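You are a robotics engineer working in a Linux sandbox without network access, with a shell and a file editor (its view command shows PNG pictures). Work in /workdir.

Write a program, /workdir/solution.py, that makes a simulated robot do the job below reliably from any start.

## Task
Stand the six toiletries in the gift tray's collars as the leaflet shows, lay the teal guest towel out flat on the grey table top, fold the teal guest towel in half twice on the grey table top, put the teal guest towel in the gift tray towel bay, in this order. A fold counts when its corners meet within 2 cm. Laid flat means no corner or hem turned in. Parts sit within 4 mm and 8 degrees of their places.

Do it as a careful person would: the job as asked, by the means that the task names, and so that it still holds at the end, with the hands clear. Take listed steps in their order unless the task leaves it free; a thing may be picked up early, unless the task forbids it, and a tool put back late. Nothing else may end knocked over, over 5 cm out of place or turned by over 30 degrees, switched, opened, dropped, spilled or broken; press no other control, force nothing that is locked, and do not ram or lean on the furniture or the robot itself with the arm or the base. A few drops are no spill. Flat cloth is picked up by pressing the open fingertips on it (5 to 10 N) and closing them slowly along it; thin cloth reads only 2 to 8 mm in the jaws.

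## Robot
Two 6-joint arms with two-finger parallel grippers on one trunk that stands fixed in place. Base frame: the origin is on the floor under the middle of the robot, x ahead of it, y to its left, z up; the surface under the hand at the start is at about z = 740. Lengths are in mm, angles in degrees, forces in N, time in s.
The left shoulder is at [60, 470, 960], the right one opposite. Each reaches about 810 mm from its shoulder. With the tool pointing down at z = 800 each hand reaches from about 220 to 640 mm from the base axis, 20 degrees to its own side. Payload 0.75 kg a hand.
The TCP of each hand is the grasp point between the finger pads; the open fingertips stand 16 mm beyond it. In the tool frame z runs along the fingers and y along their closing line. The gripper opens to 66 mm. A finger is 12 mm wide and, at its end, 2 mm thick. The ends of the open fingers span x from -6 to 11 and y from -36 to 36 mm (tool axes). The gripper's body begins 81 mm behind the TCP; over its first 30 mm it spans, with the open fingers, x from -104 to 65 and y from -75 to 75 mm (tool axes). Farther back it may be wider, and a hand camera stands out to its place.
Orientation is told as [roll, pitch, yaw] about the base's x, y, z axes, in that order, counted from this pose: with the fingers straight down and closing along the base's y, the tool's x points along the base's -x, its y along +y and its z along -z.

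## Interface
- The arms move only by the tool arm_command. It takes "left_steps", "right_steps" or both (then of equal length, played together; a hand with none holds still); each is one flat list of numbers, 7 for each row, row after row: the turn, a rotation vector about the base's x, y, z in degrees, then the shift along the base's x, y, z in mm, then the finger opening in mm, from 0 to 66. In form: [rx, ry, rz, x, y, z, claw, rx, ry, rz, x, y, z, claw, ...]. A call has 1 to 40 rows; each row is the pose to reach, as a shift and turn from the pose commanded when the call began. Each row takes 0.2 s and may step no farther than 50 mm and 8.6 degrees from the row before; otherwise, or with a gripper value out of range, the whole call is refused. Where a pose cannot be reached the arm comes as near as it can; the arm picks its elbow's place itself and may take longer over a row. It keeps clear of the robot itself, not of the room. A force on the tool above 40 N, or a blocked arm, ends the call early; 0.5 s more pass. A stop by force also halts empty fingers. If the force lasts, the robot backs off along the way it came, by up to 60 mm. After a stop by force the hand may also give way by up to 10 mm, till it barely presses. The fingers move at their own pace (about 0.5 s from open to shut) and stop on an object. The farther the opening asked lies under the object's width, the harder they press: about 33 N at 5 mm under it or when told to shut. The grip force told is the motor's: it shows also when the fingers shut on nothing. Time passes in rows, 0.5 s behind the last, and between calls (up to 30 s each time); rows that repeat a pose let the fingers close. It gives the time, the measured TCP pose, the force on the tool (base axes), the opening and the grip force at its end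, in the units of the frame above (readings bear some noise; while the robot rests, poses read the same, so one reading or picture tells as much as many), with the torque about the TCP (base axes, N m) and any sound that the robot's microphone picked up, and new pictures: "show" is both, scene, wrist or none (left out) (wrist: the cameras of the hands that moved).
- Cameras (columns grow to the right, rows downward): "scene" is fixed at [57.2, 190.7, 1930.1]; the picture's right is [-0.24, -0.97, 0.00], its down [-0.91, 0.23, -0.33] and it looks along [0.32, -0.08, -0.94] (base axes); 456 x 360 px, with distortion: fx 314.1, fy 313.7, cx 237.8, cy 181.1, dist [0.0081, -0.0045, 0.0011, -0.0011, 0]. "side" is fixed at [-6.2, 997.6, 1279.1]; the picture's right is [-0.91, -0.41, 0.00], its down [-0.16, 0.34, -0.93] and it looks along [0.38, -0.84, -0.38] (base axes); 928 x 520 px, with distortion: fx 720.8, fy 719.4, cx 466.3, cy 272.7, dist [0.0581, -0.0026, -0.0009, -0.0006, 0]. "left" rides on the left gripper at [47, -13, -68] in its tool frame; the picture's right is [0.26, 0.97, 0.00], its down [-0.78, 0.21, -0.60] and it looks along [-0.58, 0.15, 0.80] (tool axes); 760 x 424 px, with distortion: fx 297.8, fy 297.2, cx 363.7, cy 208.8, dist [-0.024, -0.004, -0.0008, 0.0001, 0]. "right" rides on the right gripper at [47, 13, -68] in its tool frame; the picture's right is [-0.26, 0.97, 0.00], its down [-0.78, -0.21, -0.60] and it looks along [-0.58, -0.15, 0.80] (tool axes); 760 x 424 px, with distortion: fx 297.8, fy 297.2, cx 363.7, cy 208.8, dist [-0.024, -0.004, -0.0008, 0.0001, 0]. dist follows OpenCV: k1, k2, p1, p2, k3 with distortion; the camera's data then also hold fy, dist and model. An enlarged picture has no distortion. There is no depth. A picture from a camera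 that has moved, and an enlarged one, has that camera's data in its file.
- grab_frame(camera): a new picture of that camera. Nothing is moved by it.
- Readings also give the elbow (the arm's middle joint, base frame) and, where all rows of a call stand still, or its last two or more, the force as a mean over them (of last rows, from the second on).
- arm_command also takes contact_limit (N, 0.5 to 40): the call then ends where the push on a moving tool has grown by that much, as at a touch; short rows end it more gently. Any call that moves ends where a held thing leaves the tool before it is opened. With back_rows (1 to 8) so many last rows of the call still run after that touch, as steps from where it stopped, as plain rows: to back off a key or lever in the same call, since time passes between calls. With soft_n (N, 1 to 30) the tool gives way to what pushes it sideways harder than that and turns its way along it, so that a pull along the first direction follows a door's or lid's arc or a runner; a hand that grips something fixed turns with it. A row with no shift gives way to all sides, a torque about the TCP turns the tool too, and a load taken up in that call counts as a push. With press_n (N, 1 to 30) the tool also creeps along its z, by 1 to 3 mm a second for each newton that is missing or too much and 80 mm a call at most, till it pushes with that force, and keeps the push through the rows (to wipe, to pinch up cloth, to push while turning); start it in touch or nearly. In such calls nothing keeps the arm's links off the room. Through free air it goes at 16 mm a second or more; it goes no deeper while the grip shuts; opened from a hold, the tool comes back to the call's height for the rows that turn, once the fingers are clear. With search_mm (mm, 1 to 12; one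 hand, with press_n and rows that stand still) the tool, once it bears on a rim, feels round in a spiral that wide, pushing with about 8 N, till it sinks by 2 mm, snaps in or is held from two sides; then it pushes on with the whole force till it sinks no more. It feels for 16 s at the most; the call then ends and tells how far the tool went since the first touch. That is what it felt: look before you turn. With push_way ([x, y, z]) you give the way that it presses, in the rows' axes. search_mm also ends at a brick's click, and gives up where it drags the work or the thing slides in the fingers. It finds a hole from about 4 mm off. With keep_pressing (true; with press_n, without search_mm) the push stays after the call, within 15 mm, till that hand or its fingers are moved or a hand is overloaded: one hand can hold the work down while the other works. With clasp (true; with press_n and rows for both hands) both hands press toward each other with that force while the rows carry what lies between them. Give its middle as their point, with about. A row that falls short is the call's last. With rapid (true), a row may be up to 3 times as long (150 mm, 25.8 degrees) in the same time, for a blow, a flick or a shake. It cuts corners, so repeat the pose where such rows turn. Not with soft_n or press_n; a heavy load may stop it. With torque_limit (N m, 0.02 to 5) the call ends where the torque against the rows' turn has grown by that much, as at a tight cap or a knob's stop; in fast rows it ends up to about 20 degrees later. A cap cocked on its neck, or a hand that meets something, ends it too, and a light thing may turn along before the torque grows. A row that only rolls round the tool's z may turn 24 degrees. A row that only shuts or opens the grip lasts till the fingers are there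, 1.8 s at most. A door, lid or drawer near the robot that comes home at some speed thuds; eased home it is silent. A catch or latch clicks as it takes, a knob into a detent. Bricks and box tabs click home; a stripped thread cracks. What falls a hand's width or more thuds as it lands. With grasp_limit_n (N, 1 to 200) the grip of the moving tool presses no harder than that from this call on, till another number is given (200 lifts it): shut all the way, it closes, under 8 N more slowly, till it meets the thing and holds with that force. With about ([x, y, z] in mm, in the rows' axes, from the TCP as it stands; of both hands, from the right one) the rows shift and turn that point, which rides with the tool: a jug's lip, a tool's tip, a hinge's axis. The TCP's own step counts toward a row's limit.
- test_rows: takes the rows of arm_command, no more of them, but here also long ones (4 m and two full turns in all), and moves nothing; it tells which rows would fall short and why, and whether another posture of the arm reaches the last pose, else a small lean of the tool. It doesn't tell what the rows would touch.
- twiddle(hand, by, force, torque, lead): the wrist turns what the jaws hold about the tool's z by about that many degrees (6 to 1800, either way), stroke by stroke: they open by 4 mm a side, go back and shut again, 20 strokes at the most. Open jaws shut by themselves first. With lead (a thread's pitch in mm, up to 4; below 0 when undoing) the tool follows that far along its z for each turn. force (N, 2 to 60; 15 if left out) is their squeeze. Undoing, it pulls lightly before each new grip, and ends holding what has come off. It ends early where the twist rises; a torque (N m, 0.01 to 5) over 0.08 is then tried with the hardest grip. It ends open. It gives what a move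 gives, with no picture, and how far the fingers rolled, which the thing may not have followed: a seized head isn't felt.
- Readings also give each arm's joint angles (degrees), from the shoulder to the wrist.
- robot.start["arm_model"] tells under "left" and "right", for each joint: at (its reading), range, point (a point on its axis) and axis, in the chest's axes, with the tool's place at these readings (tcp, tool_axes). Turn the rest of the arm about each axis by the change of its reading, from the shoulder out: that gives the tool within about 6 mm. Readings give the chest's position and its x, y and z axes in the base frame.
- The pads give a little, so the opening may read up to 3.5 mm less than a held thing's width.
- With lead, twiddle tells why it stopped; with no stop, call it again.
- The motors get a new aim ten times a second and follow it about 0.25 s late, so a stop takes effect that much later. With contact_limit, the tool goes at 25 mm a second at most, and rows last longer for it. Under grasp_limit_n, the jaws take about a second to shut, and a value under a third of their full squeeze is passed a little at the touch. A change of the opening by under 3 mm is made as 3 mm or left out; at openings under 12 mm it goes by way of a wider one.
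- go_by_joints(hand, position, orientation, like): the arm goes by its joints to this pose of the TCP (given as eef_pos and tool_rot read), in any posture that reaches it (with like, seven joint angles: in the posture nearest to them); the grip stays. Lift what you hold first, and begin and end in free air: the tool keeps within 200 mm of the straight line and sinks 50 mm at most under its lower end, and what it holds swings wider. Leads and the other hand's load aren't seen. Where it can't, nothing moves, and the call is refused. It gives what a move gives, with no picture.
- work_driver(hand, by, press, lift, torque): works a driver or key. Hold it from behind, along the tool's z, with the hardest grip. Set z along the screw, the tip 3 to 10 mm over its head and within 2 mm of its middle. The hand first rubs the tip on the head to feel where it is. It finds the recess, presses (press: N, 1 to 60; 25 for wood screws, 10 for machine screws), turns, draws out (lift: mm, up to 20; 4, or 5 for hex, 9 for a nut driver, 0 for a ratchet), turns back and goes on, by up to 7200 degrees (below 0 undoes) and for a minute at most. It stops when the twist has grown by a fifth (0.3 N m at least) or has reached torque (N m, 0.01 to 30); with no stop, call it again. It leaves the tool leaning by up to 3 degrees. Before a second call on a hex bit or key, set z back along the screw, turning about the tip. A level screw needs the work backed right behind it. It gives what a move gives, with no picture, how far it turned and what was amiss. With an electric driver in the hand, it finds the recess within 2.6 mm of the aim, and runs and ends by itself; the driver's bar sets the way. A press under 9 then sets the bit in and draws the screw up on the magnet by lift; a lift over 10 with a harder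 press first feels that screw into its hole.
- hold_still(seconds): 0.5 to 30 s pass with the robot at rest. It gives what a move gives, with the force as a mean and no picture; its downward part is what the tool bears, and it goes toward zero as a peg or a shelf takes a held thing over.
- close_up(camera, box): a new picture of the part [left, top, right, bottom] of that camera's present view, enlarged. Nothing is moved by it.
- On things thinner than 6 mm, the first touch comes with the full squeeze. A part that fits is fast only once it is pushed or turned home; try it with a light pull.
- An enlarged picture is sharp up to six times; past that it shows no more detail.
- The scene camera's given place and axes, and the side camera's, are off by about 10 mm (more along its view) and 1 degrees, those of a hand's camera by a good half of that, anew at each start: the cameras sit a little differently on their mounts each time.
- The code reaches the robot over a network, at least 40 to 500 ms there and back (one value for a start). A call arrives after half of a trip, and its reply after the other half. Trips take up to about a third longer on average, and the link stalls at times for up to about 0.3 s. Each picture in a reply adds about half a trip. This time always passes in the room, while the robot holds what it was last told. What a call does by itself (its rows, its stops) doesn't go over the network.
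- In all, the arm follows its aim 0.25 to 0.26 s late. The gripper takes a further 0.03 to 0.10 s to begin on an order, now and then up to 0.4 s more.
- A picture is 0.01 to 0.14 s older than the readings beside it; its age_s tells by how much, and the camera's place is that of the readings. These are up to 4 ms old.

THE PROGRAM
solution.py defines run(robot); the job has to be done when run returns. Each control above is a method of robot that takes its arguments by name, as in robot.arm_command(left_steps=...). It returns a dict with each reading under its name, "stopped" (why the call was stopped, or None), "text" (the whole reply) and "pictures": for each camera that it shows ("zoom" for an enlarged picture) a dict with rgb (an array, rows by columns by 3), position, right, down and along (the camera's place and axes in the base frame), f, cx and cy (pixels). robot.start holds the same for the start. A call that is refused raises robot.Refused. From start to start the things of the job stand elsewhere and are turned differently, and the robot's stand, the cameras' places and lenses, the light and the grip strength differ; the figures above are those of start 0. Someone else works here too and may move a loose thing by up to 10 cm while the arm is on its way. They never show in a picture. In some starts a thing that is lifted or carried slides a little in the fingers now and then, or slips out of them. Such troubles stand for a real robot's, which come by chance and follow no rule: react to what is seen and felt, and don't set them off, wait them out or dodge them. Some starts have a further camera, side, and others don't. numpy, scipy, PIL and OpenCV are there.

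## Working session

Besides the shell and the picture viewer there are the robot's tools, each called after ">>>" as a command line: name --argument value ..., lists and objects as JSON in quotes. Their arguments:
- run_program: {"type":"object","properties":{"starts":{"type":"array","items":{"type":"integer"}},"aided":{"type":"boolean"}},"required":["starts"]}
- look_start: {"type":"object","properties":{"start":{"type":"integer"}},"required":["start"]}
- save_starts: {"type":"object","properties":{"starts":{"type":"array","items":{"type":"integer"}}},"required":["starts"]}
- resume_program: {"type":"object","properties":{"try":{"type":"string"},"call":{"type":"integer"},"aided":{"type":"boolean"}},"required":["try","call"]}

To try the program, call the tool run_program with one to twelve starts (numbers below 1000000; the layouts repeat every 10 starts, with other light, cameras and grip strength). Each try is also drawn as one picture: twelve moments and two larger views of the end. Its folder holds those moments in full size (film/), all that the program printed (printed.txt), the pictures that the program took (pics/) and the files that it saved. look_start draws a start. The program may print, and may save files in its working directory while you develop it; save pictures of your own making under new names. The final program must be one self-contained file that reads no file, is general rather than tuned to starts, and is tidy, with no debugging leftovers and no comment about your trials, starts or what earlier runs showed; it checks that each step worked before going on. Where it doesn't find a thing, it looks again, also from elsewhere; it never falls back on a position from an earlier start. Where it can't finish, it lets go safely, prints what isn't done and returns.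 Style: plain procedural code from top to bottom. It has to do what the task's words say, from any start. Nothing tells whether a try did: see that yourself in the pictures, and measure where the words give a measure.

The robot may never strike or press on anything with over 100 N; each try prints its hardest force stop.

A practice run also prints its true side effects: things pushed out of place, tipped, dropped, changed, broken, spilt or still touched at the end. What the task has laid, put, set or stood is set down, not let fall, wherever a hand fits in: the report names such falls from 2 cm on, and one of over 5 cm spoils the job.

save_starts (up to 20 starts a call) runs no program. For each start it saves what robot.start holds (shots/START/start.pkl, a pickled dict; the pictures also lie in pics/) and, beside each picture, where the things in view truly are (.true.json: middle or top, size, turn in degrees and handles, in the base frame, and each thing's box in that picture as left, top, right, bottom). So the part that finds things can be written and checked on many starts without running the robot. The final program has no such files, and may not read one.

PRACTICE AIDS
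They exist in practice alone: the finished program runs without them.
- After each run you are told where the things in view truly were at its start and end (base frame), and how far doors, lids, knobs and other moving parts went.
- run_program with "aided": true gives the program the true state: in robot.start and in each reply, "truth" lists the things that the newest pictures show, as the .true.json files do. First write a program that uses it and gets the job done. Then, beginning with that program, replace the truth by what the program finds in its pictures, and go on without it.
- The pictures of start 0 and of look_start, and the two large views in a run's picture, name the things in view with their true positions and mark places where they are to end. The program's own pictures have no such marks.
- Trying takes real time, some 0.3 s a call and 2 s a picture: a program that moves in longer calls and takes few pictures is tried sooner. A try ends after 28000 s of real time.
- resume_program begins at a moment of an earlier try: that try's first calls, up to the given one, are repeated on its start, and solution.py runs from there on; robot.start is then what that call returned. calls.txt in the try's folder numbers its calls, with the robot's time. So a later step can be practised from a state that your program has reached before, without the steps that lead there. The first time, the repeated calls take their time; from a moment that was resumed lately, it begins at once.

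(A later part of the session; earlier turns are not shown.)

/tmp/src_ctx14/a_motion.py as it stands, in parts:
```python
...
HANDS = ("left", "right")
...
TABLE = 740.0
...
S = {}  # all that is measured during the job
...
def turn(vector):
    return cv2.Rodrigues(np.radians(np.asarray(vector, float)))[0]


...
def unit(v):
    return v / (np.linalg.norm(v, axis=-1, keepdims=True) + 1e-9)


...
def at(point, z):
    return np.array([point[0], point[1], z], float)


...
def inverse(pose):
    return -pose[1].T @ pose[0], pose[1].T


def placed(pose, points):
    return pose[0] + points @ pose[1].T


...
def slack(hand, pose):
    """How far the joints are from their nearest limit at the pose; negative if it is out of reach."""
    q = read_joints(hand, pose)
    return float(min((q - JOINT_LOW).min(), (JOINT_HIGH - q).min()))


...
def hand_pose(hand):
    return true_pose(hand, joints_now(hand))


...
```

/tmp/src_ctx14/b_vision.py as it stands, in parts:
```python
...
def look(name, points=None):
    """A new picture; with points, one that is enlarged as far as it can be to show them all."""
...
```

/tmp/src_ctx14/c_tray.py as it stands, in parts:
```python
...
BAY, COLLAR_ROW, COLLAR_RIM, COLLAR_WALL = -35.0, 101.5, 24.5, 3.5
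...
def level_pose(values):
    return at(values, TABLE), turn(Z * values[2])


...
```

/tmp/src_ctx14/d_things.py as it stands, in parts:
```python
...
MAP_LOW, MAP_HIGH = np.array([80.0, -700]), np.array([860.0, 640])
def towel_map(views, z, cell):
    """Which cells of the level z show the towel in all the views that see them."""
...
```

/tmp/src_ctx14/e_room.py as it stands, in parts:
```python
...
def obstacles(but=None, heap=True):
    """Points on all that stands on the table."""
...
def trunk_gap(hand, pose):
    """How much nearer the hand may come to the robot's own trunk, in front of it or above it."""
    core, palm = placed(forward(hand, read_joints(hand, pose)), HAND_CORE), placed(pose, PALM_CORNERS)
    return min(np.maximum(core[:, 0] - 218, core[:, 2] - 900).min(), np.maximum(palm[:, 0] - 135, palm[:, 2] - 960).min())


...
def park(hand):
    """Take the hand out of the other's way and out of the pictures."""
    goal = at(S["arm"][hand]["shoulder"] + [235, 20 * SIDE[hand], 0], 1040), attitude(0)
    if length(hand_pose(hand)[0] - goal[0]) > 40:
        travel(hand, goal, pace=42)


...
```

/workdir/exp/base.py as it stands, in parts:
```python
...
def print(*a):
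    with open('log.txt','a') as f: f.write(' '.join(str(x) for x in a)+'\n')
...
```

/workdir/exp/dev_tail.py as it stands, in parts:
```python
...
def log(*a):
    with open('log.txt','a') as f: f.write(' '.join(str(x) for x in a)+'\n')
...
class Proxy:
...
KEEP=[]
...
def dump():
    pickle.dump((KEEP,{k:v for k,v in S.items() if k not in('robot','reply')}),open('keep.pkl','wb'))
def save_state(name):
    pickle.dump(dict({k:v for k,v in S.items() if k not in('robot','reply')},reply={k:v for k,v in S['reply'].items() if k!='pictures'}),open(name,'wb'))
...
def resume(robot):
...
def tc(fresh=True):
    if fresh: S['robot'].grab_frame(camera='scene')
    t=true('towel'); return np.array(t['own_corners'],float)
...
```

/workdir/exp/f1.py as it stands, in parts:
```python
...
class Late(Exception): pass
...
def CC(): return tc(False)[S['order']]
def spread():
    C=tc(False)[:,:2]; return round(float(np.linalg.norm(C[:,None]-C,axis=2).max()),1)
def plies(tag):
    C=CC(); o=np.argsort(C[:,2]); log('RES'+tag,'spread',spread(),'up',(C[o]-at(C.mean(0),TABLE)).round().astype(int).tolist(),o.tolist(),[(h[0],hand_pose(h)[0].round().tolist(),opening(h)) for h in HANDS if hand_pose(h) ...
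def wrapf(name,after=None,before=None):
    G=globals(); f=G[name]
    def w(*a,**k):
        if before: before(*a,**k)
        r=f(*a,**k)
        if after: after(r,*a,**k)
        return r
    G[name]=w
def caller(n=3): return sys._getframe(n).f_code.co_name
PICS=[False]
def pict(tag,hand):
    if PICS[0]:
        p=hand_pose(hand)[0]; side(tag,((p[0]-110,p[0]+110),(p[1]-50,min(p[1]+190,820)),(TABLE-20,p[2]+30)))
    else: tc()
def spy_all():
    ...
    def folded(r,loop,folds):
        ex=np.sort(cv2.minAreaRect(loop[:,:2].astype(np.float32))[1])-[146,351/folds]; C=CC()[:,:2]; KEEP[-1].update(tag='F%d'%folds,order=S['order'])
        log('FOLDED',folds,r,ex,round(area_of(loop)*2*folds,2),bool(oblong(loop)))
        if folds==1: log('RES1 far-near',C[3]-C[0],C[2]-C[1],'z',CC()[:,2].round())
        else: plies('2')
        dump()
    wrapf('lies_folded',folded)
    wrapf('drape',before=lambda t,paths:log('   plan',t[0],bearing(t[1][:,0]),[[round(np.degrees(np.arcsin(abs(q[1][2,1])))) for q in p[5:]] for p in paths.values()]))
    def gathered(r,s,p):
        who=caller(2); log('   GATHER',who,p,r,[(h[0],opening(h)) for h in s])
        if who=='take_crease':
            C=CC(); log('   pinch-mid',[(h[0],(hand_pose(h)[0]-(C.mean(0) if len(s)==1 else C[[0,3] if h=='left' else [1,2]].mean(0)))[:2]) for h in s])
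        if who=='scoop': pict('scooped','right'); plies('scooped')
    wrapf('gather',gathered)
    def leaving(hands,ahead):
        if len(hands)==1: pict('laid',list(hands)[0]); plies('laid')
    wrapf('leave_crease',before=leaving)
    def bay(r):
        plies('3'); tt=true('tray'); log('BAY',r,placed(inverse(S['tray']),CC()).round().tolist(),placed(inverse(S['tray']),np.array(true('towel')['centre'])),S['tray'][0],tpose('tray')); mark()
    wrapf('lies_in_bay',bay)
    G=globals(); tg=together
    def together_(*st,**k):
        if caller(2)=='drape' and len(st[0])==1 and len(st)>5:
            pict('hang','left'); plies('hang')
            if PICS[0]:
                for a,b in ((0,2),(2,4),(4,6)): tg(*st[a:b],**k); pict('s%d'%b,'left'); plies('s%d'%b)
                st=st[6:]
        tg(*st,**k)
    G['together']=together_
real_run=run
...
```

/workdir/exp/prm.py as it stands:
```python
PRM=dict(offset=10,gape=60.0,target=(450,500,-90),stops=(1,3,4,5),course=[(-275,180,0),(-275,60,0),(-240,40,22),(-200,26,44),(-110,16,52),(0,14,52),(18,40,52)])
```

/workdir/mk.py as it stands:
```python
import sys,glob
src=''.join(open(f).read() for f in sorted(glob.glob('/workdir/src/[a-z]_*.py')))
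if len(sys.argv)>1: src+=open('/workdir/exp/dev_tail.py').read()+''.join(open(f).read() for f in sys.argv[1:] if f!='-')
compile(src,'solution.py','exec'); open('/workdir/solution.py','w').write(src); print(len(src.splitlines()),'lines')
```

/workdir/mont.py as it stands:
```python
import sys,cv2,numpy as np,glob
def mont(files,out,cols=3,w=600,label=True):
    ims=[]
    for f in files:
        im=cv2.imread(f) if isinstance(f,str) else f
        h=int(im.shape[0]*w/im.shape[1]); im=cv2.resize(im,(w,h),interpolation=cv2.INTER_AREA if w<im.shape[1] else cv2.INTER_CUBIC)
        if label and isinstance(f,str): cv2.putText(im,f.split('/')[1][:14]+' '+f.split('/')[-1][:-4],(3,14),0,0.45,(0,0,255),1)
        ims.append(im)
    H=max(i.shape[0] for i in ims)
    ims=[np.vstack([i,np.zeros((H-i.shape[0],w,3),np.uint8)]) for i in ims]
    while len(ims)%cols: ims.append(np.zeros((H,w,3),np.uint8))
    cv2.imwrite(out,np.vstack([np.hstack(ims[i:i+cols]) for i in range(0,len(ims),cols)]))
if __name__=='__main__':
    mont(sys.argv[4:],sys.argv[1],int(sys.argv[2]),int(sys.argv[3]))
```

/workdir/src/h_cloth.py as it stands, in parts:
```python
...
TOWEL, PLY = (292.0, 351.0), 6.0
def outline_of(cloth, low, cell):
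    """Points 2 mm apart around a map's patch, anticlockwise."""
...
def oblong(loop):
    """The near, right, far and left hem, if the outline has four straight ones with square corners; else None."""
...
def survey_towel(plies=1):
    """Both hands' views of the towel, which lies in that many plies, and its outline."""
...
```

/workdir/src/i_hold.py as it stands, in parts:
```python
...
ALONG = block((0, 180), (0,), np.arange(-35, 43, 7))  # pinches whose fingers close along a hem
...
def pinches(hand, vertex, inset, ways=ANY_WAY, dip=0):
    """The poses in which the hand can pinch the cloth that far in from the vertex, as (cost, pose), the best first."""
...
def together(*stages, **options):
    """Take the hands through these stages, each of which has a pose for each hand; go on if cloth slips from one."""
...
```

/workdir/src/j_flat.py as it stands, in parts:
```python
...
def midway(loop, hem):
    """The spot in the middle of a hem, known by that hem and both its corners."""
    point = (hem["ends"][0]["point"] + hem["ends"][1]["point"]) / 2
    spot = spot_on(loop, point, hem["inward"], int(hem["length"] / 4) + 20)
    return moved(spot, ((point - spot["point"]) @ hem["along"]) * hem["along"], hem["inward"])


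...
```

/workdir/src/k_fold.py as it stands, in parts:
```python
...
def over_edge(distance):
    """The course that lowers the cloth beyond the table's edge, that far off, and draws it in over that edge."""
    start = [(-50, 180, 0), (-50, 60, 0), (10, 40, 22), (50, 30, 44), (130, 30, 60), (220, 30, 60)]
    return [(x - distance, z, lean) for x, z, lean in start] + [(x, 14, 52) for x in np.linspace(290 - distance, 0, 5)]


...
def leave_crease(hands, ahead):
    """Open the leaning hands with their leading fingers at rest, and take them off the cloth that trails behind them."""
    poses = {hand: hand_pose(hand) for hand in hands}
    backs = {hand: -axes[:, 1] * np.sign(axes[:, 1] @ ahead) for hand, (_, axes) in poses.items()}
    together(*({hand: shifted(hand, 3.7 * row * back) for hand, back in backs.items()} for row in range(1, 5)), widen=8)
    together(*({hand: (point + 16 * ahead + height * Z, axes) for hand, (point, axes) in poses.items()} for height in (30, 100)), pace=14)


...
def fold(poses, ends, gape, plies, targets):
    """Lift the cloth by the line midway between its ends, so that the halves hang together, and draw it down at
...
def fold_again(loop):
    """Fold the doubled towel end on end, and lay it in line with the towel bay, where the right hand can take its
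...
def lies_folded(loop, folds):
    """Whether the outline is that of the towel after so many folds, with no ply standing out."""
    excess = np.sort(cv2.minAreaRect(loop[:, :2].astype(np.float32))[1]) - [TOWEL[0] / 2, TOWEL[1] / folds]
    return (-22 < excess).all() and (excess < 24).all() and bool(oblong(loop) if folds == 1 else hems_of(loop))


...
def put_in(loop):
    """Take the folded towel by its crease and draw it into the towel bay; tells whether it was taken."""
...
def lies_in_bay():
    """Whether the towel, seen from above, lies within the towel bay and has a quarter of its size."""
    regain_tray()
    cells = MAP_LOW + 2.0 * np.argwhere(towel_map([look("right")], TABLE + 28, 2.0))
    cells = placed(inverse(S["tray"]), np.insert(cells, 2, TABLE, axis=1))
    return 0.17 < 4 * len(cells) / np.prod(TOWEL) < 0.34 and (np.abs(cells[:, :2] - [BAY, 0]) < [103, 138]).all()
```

```bash
cd /workdir; for r in runs/05[3-9]_* runs/06*_* runs/070*; do echo $r $(stat -c %y $r/log.txt | cut -c12-19) $(stat -c %y $r/film.png | cut -c12-19) $(head -1 $r/log.txt) $(grep -oE "real=[0-9]+" $r/log.txt | tail -1); done; grep "#484" runs/070_start11/log.txt; ls runs/070_start11; grep -hE "RES3|scooped|ST (laid|free|scoop)" runs/05[3-9]_*/log.txt runs/06*/log.txt | sed 's/np.float[0-9]*//g'| cut -c1-250 | tail -40
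```

```text
runs/053_start11 15:09:48 00:00:00 resumed /workdir/runs/052_start11/state_404.pkl real=203
runs/054_start11 15:18:06 00:00:00 resumed /workdir/runs/052_start11/state_404.pkl real=197
runs/055_start11 15:21:51 00:00:00 resumed /workdir/runs/052_start11/state_404.pkl real=181
runs/056_start11 15:25:44 00:00:00 resumed /workdir/runs/052_start11/state_404.pkl real=185
runs/057_start11 15:36:09 00:00:00 resumed /workdir/runs/052_start11/state_404.pkl real=109
runs/058_start11 15:40:06 00:00:00 resumed /workdir/runs/052_start11/state_404.pkl real=81
runs/059_start11 15:42:07 00:00:00 resumed /workdir/runs/052_start11/state_404.pkl real=81
runs/060_start11 16:05:56 00:00:00 resumed /workdir/runs/052_start11/state_404.pkl real=387
runs/061_start11 16:15:24 00:00:00 resumed /workdir/runs/052_start11/state_404.pkl real=381
runs/062_start11 16:37:32 00:00:00 resumed /workdir/runs/052_start11/state_404.pkl real=1030
runs/063_start11 17:00:46 00:00:00 resumed /workdir/runs/062_start11/state_464.pkl real=205
runs/064_start11 17:14:07 00:00:00 resumed /workdir/runs/062_start11/state_464.pkl real=120
runs/065_start11 17:19:11 00:00:00 resumed /workdir/runs/062_start11/state_464.pkl real=86
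runs/066_start11 17:24:36 00:00:00 resumed /workdir/runs/062_start11/state_464.pkl real=81
runs/067_start11 17:27:11 00:00:00 resumed /workdir/runs/062_start11/state_464.pkl real=91
runs/068_start11 17:34:59 00:00:00 resumed /workdir/runs/062_start11/state_464.pkl real=52
runs/069_start11 17:38:55 00:00:00 resumed /workdir/runs/062_start11/state_464.pkl real=158
runs/070_start11 17:58:32 00:00:00 resumed /workdir/runs/052_start11/state_404.pkl real=453
#484 t=786 real=356 move<scoop<w r n=9 [385.8  85.6 751. ] F=[ -8.3 -11.2   3.3] o=28.3 g=0.7 {'press_n': 8, 'push_way': [0, 0, -1]} stopped in row 8 (right hand): the force on the tool passed its limit at 40 N (the readings are from after the stop); the commanded pose is now the measured one  
calls.txt
film
film.png
keep.pkl
log.txt
pics
printed.txt
solution.py
state.pkl
state_416.pkl
state_440.pkl
state_472.pkl
state_493.pkl
   ST free [('l', [362.0, 215.0, 865.0], 29.7), ('r', [292.0, -493.0, 1039.0], 66.0)] [[311, 49, 743], [284, 19, 765], [310, 4, 756], [320, 20, 743]] top 776.0
   ST laid [('l', [413.0, 255.0, 752.0], 2.2), ('r', [411.0, -56.0, 759.0], 4.0)] [[272, 276, 744], [287, -82, 752], [294, -69, 744], [316, 287, 743]] top 767.0
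   ST free [('l', [456.0, 256.0, 814.0], 42.0), ('r', [455.0, -54.0, 816.0], 41.5)] [[276, 276, 744], [288, -81, 752], [295, -69, 744], [318, 287, 743]] top 758.0
   ST laid [('l', [407.0, 250.0, 749.0], 5.2), ('r', [404.0, -72.0, 755.0], 4.6)] [[283, 279, 743], [264, -79, 745], [335, -103, 745], [305, 252, 743]] top 765.0
   ST free [('l', [407.0, 272.0, 816.0], 35.5), ('r', [409.0, -93.0, 821.0], 36.1)] [[279, 280, 743], [264, -77, 745], [335, -101, 745], [302, 254, 743]] top 759.0
   ST laid [('l', [380.0, 229.0, 749.0], 5.0), ('r', [383.0, -75.0, 762.0], 5.0)] [[253, 252, 751], [251, -103, 752], [259, -100, 745], [257, 256, 743]] top 767.0
   ST free [('l', [382.0, 228.0, 850.0], 36.0), ('r', [387.0, -78.0, 855.0], 36.1)] [[252, 252, 751], [249, -103, 752], [258, -100, 745], [257, 256, 743]] top 761.0
   ST laid [('l', [439.0, 300.0, 794.0], 3.1), ('r', [437.0, -20.0, 796.0], 3.8)] [[558, 314, 743], [551, -41, 743], [558, -38, 747], [566, 317, 749]] top 802.0
   ST free [('l', [423.0, 295.0, 852.0], 31.9), ('r', [421.0, -14.0, 852.0], 32.5)] [[557, 314, 743], [551, -41, 743], [558, -37, 747], [565, 317, 749]] top 759.0
   ST laid [('l', [328.0, 84.0, 760.0], 7.9), ('r', [288.0, -492.0, 1046.0], 66.0)] [[460, 189, 754], [458, 185, 748], [462, 174, 745], [473, 174, 755]] top 781.0
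   ST free [('l', [322.0, 61.0, 848.0], 31.6), ('r', [288.0, -492.0, 1046.0], 66.0)] [[460, 189, 754], [458, 185, 749], [462, 174, 745], [472, 173, 755]] top 779.0
   ST scoop down [('l', [291.0, 488.0, 1037.0], 65.7), ('r', [324.0, 68.0, 753.0], 62.4)] [[460, 189, 754], [458, 185, 748], [462, 174, 745], [472, 173, 755]] top 779.0
SNAP scooped [[480, 186, 755], [468, 203, 754], [466, 199, 748], [470, 189, 745]] open 0.25 top 778.0
   ST scooped [('l', [291.0, 488.0, 1036.0], 65.7), ('r', [339.0, 103.0, 751.0], 8.8)] [[468, 203, 754], [466, 199, 748], [470, 189, 745], [480, 186, 755]] top 778.0
   ST laid [('l', [291.0, 488.0, 1036.0], 65.7), ('r', [374.0, -338.0, 799.0], 7.2)] [[412, -173, 760], [407, -175, 755], [419, -187, 750], [453, -208, 749]] top 808.0
   ST free [('l', [290.0, 489.0, 1036.0], 65.7), ('r', [375.0, -359.0, 850.0], 32.1)] [[413, -174, 760], [407, -176, 755], [419, -188, 750], [454, -209, 749]] top 800.0
RES3 True 57.4 [[-13, -10], [-11, -16], [1, -4], [22, 31]] [-48.  -13.7  20.7]
   ST free [('l', [403.0, 293.0, 855.0], 31.6), ('r', [401.0, -15.0, 855.0], 31.6)] [[519, 301, 743], [549, -45, 743], [552, -41, 748], [549, 315, 761]] top 764.0
   ST free [('l', [311.0, 50.0, 846.0], 31.6), ('r', [289.0, -491.0, 1047.0], 65.5)] [[460, 164, 753], [470, 183, 743], [462, 145, 744], [469, 149, 754]] top 778.0
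   ST scoop down [('l', [293.0, 491.0, 1035.0], 65.5), ('r', [317.0, 61.0, 751.0], 62.1)] [[460, 164, 753], [470, 183, 743], [462, 145, 744], [469, 149, 754]] top 778.0
SNAP scooped [[476, 156, 754], [468, 172, 753], [478, 191, 743], [469, 153, 744]] open 0.24 top 778.0
   ST scooped [('l', [293.0, 491.0, 1035.0], 65.5), ('r', [339.0, 94.0, 751.0], 8.2)] [[468, 172, 753], [478, 191, 743], [469, 153, 744], [476, 156, 754]] top 778.0
   ST free 3 [('l', [292.0, 491.0, 1035.0], 65.5), ('r', [373.0, -16.0, 752.0], 8.1)] [[443, 120, 753], [447, 142, 743], [454, 106, 745], [457, 111, 756]] top 776.0
   ST free 5 [('l', [292.0, 492.0, 1035.0], 65.5), ('r', [373.0, -155.0, 792.0], 8.1)] [[444, -26, 754], [447, -3, 743], [454, -38, 745], [458, -36, 757]] top 817.0
   ST free 6 [('l', [292.0, 491.0, 1034.0], 65.5), ('r', [374.0, -259.0, 791.0], 8.1)] [[444, -137, 773], [447, -117, 777], [450, -130, 763], [459, -142, 775]] top 815.0
   ST free 8 [('l', [292.0, 492.0, 1034.0], 65.5), ('r', [375.0, -328.0, 767.0], 8.1)] [[448, -192, 760], [451, -169, 749], [452, -185, 749], [461, -200, 763]] top 791.0
   ST free [('l', [292.0, 492.0, 1034.0], 65.5), ('r', [379.0, -335.0, 871.0], 32.1)] [[448, -192, 760], [451, -169, 749], [452, -185, 749], [461, -200, 763]] top 779.0
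RES3 True 32.6 [[5, -5], [-17, -2], [-1, -1], [13, 8]] [-31.7  -4.2  16.3]
   ST free [('l', [393.0, 297.0, 851.0], 32.4), ('r', [394.0, -16.0, 850.0], 32.5)] [[546, 315, 743], [543, -43, 743], [542, -40, 750], [547, 317, 749]] top 760.0
   ST free [('l', [356.0, 29.0, 850.0], 31.9), ('r', [288.0, -492.0, 1044.0], 66.0)] [[555, 87, 749], [554, 89, 743], [523, 57, 743], [535, 58, 760]] top 788.0
   ST scoop down [('l', [291.0, 489.0, 1040.0], 66.0), ('r', [359.0, 38.0, 751.0], 62.5)] [[555, 87, 749], [554, 89, 743], [523, 57, 743], [535, 58, 760]] top 788.0
SNAP scooped [[541, 56, 760], [562, 85, 749], [562, 87, 743], [529, 57, 743]] open 0.25 top 783.0
   ST scooped [('l', [291.0, 490.0, 1040.0], 66.0), ('r', [386.0, 61.0, 751.0], 8.2)] [[562, 85, 749], [562, 87, 743], [529, 57, 743], [541, 56, 760]] top 783.0
   ST laid [('l', [291.0, 490.0, 1040.0], 66.0), ('r', [375.0, -114.0, 781.0], 7.3)] [[478, 31, 749], [476, 33, 743], [474, -11, 743], [483, -4, 760]] top 802.0
   ST free [('l', [291.0, 490.0, 1040.0], 66.0), ('r', [380.0, -124.0, 855.0], 31.6)] [[477, 33, 749], [476, 34, 743], [474, -10, 743], [483, -2, 761]] top 799.0
RES3 True 44.0 [[-19, 0], [-20, -1], [24, -4], [16, 5]] [-14.5 212.7  17.2]
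SNAP scooped [[548, 307, 749], [543, 303, 743], [543, -40, 743], [542, -36, 750]] open 0.49 top 766.0
RES scooped [491. 287. 742.] 46 ABCD [[327, 50, 3], [323, 49, 10], [-20, 57, 9], [-16, 52, 3]] 347.0 4.8
SNAP scooped [[540, 311, 744], [537, 303, 743], [544, -38, 743], [543, -35, 750]] open 0.48 top 762.0
RES scooped [490. 279. 742.] 46 ABCD [[317, 52, 3], [314, 51, 10], [-32, 50, 4], [-24, 47, 3]] 349.0 5.4
```

```bash
cd /workdir; python3 - <<'E'
s=open('exp/f1.py').read()
s=s.replace("def caller(n=3): return sys._getframe(n).f_code.co_name","""def caller(n=0):
    f=sys._getframe(2)
    while f.f_code.co_name in('w','together_','gathered'): f=f.f_back
    return f.f_code.co_name""")
s=s.replace("""C=CC(); o=np.argsort(C[:,2]); log('RES'+tag,'spread',spread(),'up',(C[o]-at(C.mean(0),TABLE)).round().astype(int).tolist(),o.tolist(),""","""C=CC(); o=S.get('ABCD',[0,1,2,3]); log('RES'+tag,'spread',spread(),'ABCD',(C[o]-at(C.mean(0),TABLE)).round().astype(int).tolist(),C.mean(0)[:2].round().tolist(),""")
s=s.replace("""        if folds==1: log(""","""        if folds==1:
            z=CC()[:,2]; S['ABCD']=[2,1,0,3] if z[2]+z[3]>z[0]+z[1] else [1,2,3,0]
            log(""")
s=s.replace("""            C=CC(); log('   pinch-mid',[(h[0],(hand_pose(h)[0]-(C.mean(0) if len(s)==1 else C[[0,3] if h=='left' else [1,2]].mean(0)))[:2]) for h in s])""","""            C=CC(); log('   pinch-mid',[(h[0],(S['aim'][h][0]-(C[S['ABCD'][::3]].mean(0) if len(s)==1 else C[[0,3] if h=='left' else [1,2]].mean(0)))[:2]) for h in s])""")
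s=s.replace("    wrapf('gather',gathered)","    wrapf('gather',gathered); wrapf('come_down',before=lambda g,*a:S.update(aim=dict(g)))")
s=s.replace("""        tg(*st,**k)
    G['together']""","""        if caller(2)=='put_in' and PICS[0]:
            ys=np.array([placed(inverse(S['tray']),q['right'][0])[1] for q in st]); k0=0
            for y in (260,120,10):
                k1=int((ys>y).sum()); tg(*st[k0:k1],**k); k0=k1; pict('y%d'%y,'right'); plies('y%d'%y)
            st=st[k0:]
        tg(*st,**k)
    G['together']""")
s=s.replace("if PICS[0]:\n                for a,b","if PICS[0]==2:\n                for a,b").replace("pict('hang','left'); plies('hang')","tc(); plies('hang')")
s=s.replace("    def leaving(","    wrapf('touch_cloth',lambda r,g,sp,gape,n:n==4 and (pict('down','right'),plies('down')))\n    wrapf('gather',before=lambda s,p:p==8 and S.get('towel steps')==3 and (pict('rolled','right'),plies('rolled')))\n    def leaving(")
s=s.replace("def caller(n=0):\n    f=sys._getframe(2)","def caller(n=0):\n    f=sys._getframe(1)")
open('exp/f1.py','w').write(s)
E
cat > exp/r2.py <<'E'
def run(robot):
    robot=Proxy(robot); resume(robot); spy_all(); PICS[0]=True
    S.update({'towel steps':2,'near edge':228.,'left edge':748.})
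    try:
        views=[look(h) for h in HANDS]; loop=outline_of(towel_map(views,TABLE+PLY,2.0),MAP_LOW,2.0); KEEP.append({})
        lies_folded(loop,1); fold_again(loop); S['towel steps']=3
        loop=survey_towel(4)[1]; lies_folded(loop,2); put_in(loop); lies_in_bay()
    except Exception: log(traceback.format_exc()); print('failed')
    log('END',robot.n); dump(); save_state('state.pkl')
E
python3 mk.py exp/f1.py exp/r2.py; cat kv.py; cat > res.sh <<'E'
#!/bin/bash
grep -E "${2:-RES|EDGES|FOLDED|BAY|CHECK.*False|pinch-mid|GATHER|plan|Error|short|Trace|END|stopped|LATE}" runs/$1/log.txt | sed 's/np.float[0-9]*//g; s/array//g' | cut -c1-${3:-220}
E
chmod +x res.sh
```

```text
2662 lines
import sys,re,pickle,numpy as np,cv2
from mont import mont
ims=[]
for run in sys.argv[3].split(','):
    K,s=pickle.load(open(f'runs/{run}/keep.pkl','rb'))
    for k in K:
        if 'u8' in k and re.search(sys.argv[4],k['tag']):
            im=np.ascontiguousarray(k['u8'][...,::-1]); cv2.putText(im,f"{run[:3]} {k['tag']} {k['n']}",(5,28),0,.9,(0,255,255),2); ims.append(im)
mont(ims[int(sys.argv[5]):int(sys.argv[6])] if len(sys.argv)>5 else ims,'v/a.png',int(sys.argv[1]),int(sys.argv[2])); print(len(ims))
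```

>>> resume_program --try "062_start11" --call 464 --aided true

```text
start 11: the program ran to its end; ended at 859 s after 58 calls; force stops 0; side effects: none; picture: runs/071_start11/film.png
truly, at the start (base frame, mm): small shower gel bottle middle [383.0, 390.0, 783.0], turned 75.0 degrees; small bath foam bottle middle [301.0, 250.0, 783.0], turned -65.0 degrees; rose soap carton middle [551.0, 297.0, 775.0], turned 161.0 degrees; body butter jar middle [328.0, 551.0, 760.0], turned -42.0 degrees; lip balm stick middle [395.0, 243.0, 773.0], turned -49.0 degrees; bath oil vial middle [421.0, 338.0, 772.0], turned -77.0 degrees; teal guest towel middle [494.0, 59.0, 763.0], its own corners [[453.0, 135.0, 743.0], [442.0, 30.0, 743.0], [499.0, -85.0, 743.0], [501.0, 133.0, 751.0]], 22% lying open; grey table top top [578.0, 50.0, 740.0], turned 90.0 degrees; gift tray towel bay top [378.0, -260.0, 746.0], turned 90.0 degrees; gift tray middle [413.0, -260.0, 755.0], turned -90.0 degrees; gift set leaflet middle [715.0, -3.0, 873.0], turned -100.0 degrees
truly, at the end (base frame, mm): small shower gel bottle middle [515.0, -148.0, 789.0], turned 121.0 degrees; small bath foam bottle middle [515.0, -188.0, 789.0], turned 10.0 degrees; rose soap carton middle [516.0, -242.0, 781.0], turned 90.0 degrees; body butter jar middle [515.0, -301.0, 766.0], turned -133.0 degrees; lip balm stick middle [516.0, -344.0, 779.0], turned -47.0 degrees; bath oil vial middle [515.0, -375.0, 778.0], turned -62.0 degrees; teal guest towel middle [372.0, -260.0, 758.0], its own corners [[449.0, -188.0, 767.0], [438.0, -166.0, 760.0], [440.0, -168.0, 755.0], [444.0, -181.0, 749.0]], 27% lying open; grey table top top [578.0, 50.0, 740.0], turned 90.0 degrees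; gift tray towel bay top [378.0, -260.0, 746.0], turned 90.0 degrees; gift tray middle [413.0, -260.0, 755.0], turned -90.0 degrees
```

```bash
cd /workdir; ./res.sh 071_start11; ./res.sh 071_start11 "sight|take_crease" 150;  python3 kv.py 3 600 071_start11 'down|rolled|laid|scooped|y\d'
```

```text
FOLDED 1 True [ 6.  10.6] 1.03 True
RES1 far-near [1. 2.] [-1.  3.] z [743. 743. 750. 749.]
   GATHER take_crease 10 True [('l', 8.8)]
   pinch-mid [('l', ([-78.5,  -1.7]))]
RESULT take_crease True 478 42
   plan [374.5  50.  740. ] -90.0 [[1, 1, 21, 43, 59, 59, 51, 51, 51, 43, 13]]
REShang spread 70.0 ABCD [[0, -32, 51], [0, -15, 42], [-1, 8, 43], [2, 38, 57]] [446.0, 802.0] [('l', [376.0, 793.0, 946.0], 8.5)]
RESlaid spread 17.7 ABCD [[2, -8, 3], [-2, 6, 9], [-6, 8, 14], [6, -6, 20]] [456.0, 216.0] [('l', [377.0, 59.0, 752.0], 7.3)]
RESULT fold_again True 487 172
FOLDED 2 True [ 8.  17.8] 1.07 True
RES2 spread 17.7 ABCD [[2, -8, 3], [-2, 6, 8], [-6, 8, 14], [6, -6, 20]] [460.0, 226.0] []
RESdown spread 17.7 ABCD [[2, -8, 3], [-2, 6, 8], [-6, 8, 14], [6, -6, 20]] [460.0, 226.0] [('r', [388.0, 61.0, 752.0], 62.4)]
RESrolled spread 18.4 ABCD [[1, -8, 3], [-3, 6, 8], [-6, 8, 14], [7, -6, 20]] [460.0, 230.0] [('r', [396.0, 80.0, 751.0], 24.3)]
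   GATHER scoop 8 True [('r', 9.2)]
RESscooped spread 17.7 ABCD [[2, -8, 3], [-3, 6, 8], [-6, 7, 14], [7, -5, 20]] [459.0, 239.0] [('r', [400.0, 93.0, 750.0], 9.2)]
RESULT scoop True 509 238
RESy260 spread 20.1 ABCD [[1, -8, 3], [-1, 7, 9], [-4, 9, 14], [5, -9, 20]] [448.0, 141.0] [('r', [358.0, 6.0, 777.0], 8.4)]
RESy120 spread 20.2 ABCD [[2, -7, 3], [-2, 7, 9], [-5, 9, 14], [6, -8, 20]] [448.0, 10.0] [('r', [372.0, -123.0, 801.0], 8.2)]
RESy10 spread 23.3 ABCD [[2, -3, 34], [-2, 8, 40], [-6, 8, 46], [6, -12, 52]] [444.0, -104.0] [('r', [369.0, -232.0, 796.0], 8.2)]
RESlaid spread 24.6 ABCD [[1, -5, 9], [-3, 8, 15], [-5, 10, 20], [6, -12, 27]] [443.0, -176.0] [('r', [371.0, -329.0, 766.0], 8.2)]
RESULT put_in True 519 287
RESULT lies_in_bay True 522 291
RES3 spread 24.6 ABCD [[1, -5, 9], [-3, 8, 15], [-5, 10, 20], [6, -12, 27]] [443.0, -176.0] []
BAY True [[29.0, 95.0, 21.0], [31.0, 93.0, 16.0], [35.0, 80.0, 10.0], [39.0, 73.0, 28.0]] [-37.9   1.   17.7] [ 409.5 -260.8  739.4] [ 413. -260.  755.  -90.    0.]
END 522
#468 t=760 real=10 move<travel<take_crease l n=15 [458.3  38.7 773.1] F=[-13.1  15.2   0. ] o=60.0 g=0.1    
#469 grab_frame left look<look_<sight_vertex<sight_vertex_<take_crease
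   sight left [465.1 -42.  740. ] -> [451.9 -45.  740. ] true [542. -40. 750.]
#470 t=763 real=14 move<together<together_<take_crease l n=7 [476.1 244.6 786.7] F=[11.8 -6.9 -4.4] o=60.0 g=0.1    
#471 grab_frame left look<look_<sight_vertex<sight_vertex_<take_crease
   sight left [471. 318. 740.] -> [467.7 317.7 740. ] true [546. 315. 743.]
#472 t=765 real=16 move<together<together_<take_crease l n=4 [461.2 133.5 781.2] F=[-10.6   9.8   2.1] o=60.0 g=0.1    
#476 t=770 real=24 press<come_down<w<take_crease l n=5 [466.1 136.9 743.2] F=[-3.5  1.3 14. ] o=59.8 g=0.0 {'press_n': 10, 'push_way': [0, 0, -1]}   
   GATHER take_crease 10 True [('l', 8.8)]
RESULT take_crease True 478 42
#497 grab_frame right look<look_<sight_vertex<sight_vertex_<touch_cloth
   sight right [385.3  46.  740. ] -> [383.5  46.7 740. ] true [462. 218. 743.]
#503 grab_frame right look<look_<sight_vertex<sight_vertex_<touch_cloth
   sight right [383.5  46.7 740. ] -> [386.2  47.5 740. ] true [462. 218. 743.]
8
```

View /workdir/v/a.png

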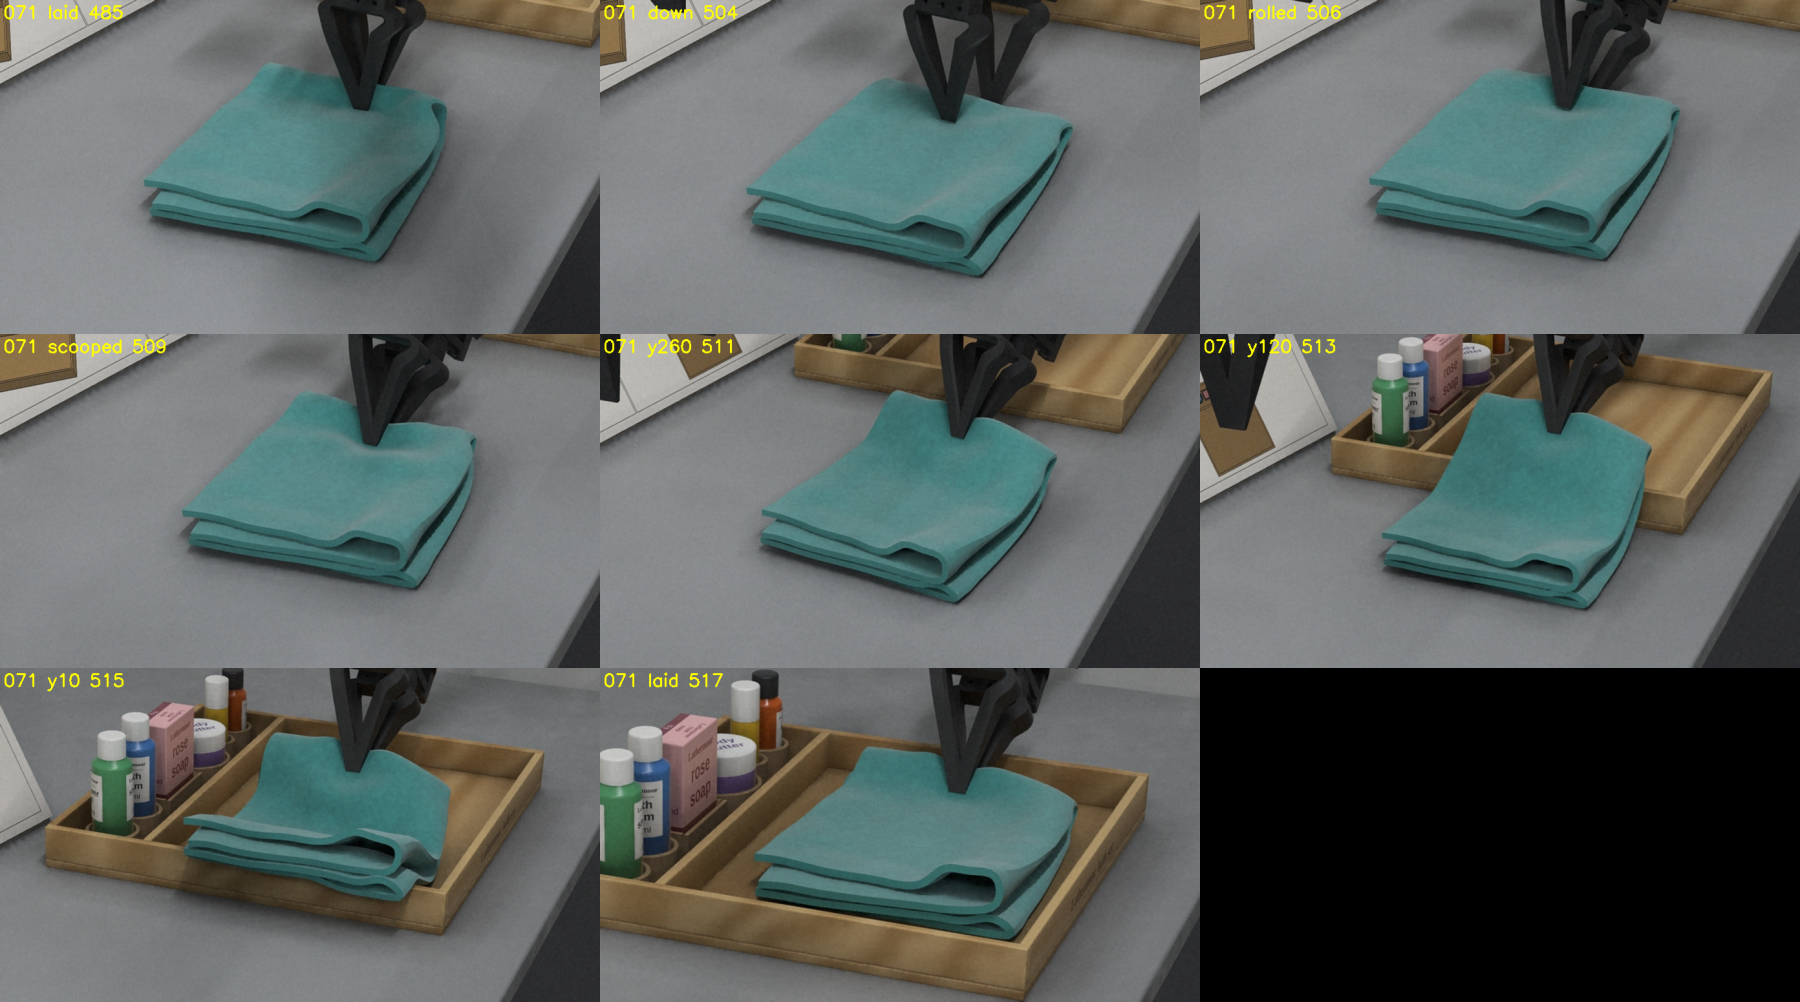

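```bash
cd /workdir; cat > exp/r3.py <<'E'
def drape(target, paths):
    st=[dict(zip(paths,p)) for p in zip(*paths.values())]
    together(*st[:5],pace=20,rest=6); tc(); plies('hang')
    together(*st[5:],pace=16); pict('straight','left'); plies('straight')
    pivot=placed(target,-PRM['L']*X); point,axes=st[-1]['left']
    ring_=[dict(left=(pivot+turn(Z*a)@(point-pivot),turn(Z*a)@axes)) for a in np.arange(-15,-181,-15)]
    pts=obstacles(heap=False); log('   plan turn',[(round(slack('left',q['left'])),round(trunk_gap('left',q['left']))) for q in ring_])
    together(*ring_[:6],pace=16); pict('half','left'); plies('half')
    together(*ring_[6:],pace=16)
    leave_crease(paths,-target[1][:,0]); S['towel']=at(pivot,TABLE); return True
def fold_again(loop):
    hems = oblong(loop)
    ends, sides = [midway(loop, hem) for hem in hems[1::2]], [midway(loop, hem) for hem in hems[::2]]
    along, middle = unit(ends[1]["point"] - ends[0]["point"]), (sides[0]["point"] + sides[1]["point"]) / 2
    middle += along * (((ends[0]["point"] + ends[1]["point"]) / 2 - middle) @ along) + PRM['offset']*unit(sides[1]["point"] - sides[0]["point"])
    park("right")
    options = pinches("left", dict(point=middle, inward=np.cross(along, Z)), 0, ALONG)
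    t=level_pose(PRM['target']); c=over_edge(S["left edge"] - t[0][1]); c=c[:-2]+[(c[-2][0],14,22),(0,12,0)]
    return fold(dict(left=options[0][1]), dict(left=ends), PRM['gape'], 2, [(0,t,c)])
def run(robot):
    robot=Proxy(robot); resume(robot); spy_all(); PICS[0]=True; log(PRM)
    S.update({'towel steps':2,'near edge':228.,'left edge':748.})
    try:
        views=[look(h) for h in HANDS]; loop=outline_of(towel_map(views,TABLE+PLY,2.0),MAP_LOW,2.0); KEEP.append({})
        lies_folded(loop,1); fold_again(loop); S['towel steps']=3
        loop=survey_towel(4)[1]; lies_folded(loop,2); put_in(loop); lies_in_bay()
    except Exception: log(traceback.format_exc()); print('failed')
    log('END',robot.n); dump(); save_state('state.pkl')
E
sed -i 's/((p\[0\]-110,p\[0\]+110),(p\[1\]-50,min(p\[1\]+190,820)),(TABLE-20,p\[2\]+30))/((c[0]-110,c[0]+110),(c[1]-120,c[1]+120),(TABLE,p[2]+20))/; s/        p=hand_pose(hand)\[0\]; side/        p=hand_pose(hand)[0]; tc(); c=true("towel")["centre"]; side/' exp/f1.py
cat > mkq.sh <<'E'
#!/bin/bash
echo "PRM=dict($2)" > exp/prm.py; python3 mk.py exp/f1.py exp/prm.py exp/$1.py
E
chmod +x mkq.sh; ./mkq.sh r3 "L=120,offset=20,gape=60.0,target=(385,-10,-90)"
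```

```text
2682 lines
```

>>> resume_program --try "062_start11" --call 464 --aided true

```text
start 11: the program ran to its end; ended at 836 s after 44 calls; force stops 0; side effects: none; picture: runs/072_start11/film.png
truly, at the start (base frame, mm): small shower gel bottle middle [383.0, 390.0, 783.0], turned 75.0 degrees; small bath foam bottle middle [301.0, 250.0, 783.0], turned -65.0 degrees; rose soap carton middle [551.0, 297.0, 775.0], turned 161.0 degrees; body butter jar middle [328.0, 551.0, 760.0], turned -42.0 degrees; lip balm stick middle [395.0, 243.0, 773.0], turned -49.0 degrees; bath oil vial middle [421.0, 338.0, 772.0], turned -77.0 degrees; teal guest towel middle [494.0, 59.0, 763.0], its own corners [[453.0, 135.0, 743.0], [442.0, 30.0, 743.0], [499.0, -85.0, 743.0], [501.0, 133.0, 751.0]], 22% lying open; grey table top top [578.0, 50.0, 740.0], turned 90.0 degrees; gift tray towel bay top [378.0, -260.0, 746.0], turned 90.0 degrees; gift tray middle [413.0, -260.0, 755.0], turned -90.0 degrees; gift set leaflet middle [715.0, -3.0, 873.0], turned -100.0 degrees
truly, at the end (base frame, mm): small shower gel bottle middle [515.0, -148.0, 789.0], turned 121.0 degrees; small bath foam bottle middle [515.0, -188.0, 789.0], turned 10.0 degrees; rose soap carton middle [516.0, -242.0, 781.0], turned 90.0 degrees; body butter jar middle [515.0, -301.0, 766.0], turned -133.0 degrees; lip balm stick middle [516.0, -344.0, 779.0], turned -47.0 degrees; bath oil vial middle [515.0, -375.0, 778.0], turned -62.0 degrees; teal guest towel middle [402.0, 150.0, 752.0], its own corners [[334.0, 62.0, 759.0], [350.0, 58.0, 753.0], [331.0, 62.0, 749.0], [332.0, 70.0, 743.0]], 25% lying open; grey table top top [578.0, 50.0, 740.0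], turned 90.0 degrees; gift tray towel bay top [378.0, -260.0, 746.0], turned 90.0 degrees; gift tray middle [413.0, -260.0, 755.0], turned -90.0 degrees
```

```bash
cd /workdir; ./res.sh 072_start11;  python3 kv.py 4 480 072_start11 'straight|half|down|rolled|laid|scooped|y\d'
```

```text
FOLDED 1 True [ 6.  11.1] 1.03 True
RES1 far-near [1. 2.] [-1.  3.] z [743. 743. 750. 749.]
   GATHER take_crease 10 True [('l', 8.8)]
   pinch-mid [('l', ([-68.2,   3.1]))]
RESULT take_crease True 478 34
   plan [385. -10. 740.] -90.0 [[1, 1, 21, 43, 59, 59, 51, 51, 51, 21, 1]]
REShang spread 66.4 ABCD [[3, -29, 62], [9, -12, 55], [-8, 5, 51], [-4, 37, 62]] [456.0, 804.0] [('l', [386.0, 794.0, 945.0], 8.8)]
REShang spread 69.0 ABCD [[-1, -31, 63], [7, -14, 56], [-7, 6, 51], [0, 38, 61]] [457.0, 794.0] [('l', [386.0, 794.0, 945.0], 8.8)]
RESstraight spread 20.8 ABCD [[4, -6, 3], [6, 1, 9], [-13, 6, 13], [4, 0, 19]] [448.0, 144.0] [('l', [390.0, -2.0, 755.0], 7.9)]
   plan turn [(12, 123), (18, 84), (23, 51), (28, 26), (29, 11), (26, 6), (23, 13), (22, 12), (21, 13), (22, 30), (24, 62), (26, 107)]
REShang spread 20.8 ABCD [[4, -6, 3], [6, 0, 9], [-13, 6, 13], [4, -1, 19]] [448.0, 144.0] [('l', [390.0, -2.0, 755.0], 7.9)]
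REShalf spread 21.1 ABCD [[-6, -4, 3], [1, -6, 9], [5, 14, 13], [0, -3, 19]] [413.0, 57.0] [('l', [262.0, 105.0, 756.0], 7.6)]
REShang spread 21.1 ABCD [[-6, -4, 3], [1, -6, 9], [5, 14, 13], [0, -3, 19]] [413.0, 57.0] [('l', [262.0, 105.0, 756.0], 7.6)]
RESlaid spread 22.2 ABCD [[-5, 7, 3], [-6, -1, 9], [13, -6, 13], [-3, -1, 19]] [334.0, 85.0] [('l', [381.0, 230.0, 752.0], 7.5)]
RESULT fold_again True 497 186
FOLDED 2 True [ 8.3 11.1] 1.03 False
RES2 spread 21.6 ABCD [[-5, 7, 3], [-6, -1, 9], [13, -5, 13], [-3, -1, 19]] [337.0, 63.0] []
RESULT put_in False 505 199
RESULT lies_in_bay False 508 203
RES3 spread 21.6 ABCD [[-5, 7, 3], [-6, -1, 9], [13, -5, 13], [-3, -1, 19]] [337.0, 63.0] []
BAY False [[-58.0, 318.0, 13.0], [-77.0, 322.0, 9.0], [-76.0, 331.0, 3.0], [-74.0, 322.0, 19.0]] [ -5.4 410.1  13.1] [ 409.3 -260.1  739.7] [ 413. -260.  755.  -90.    0.]
END 508
3
```

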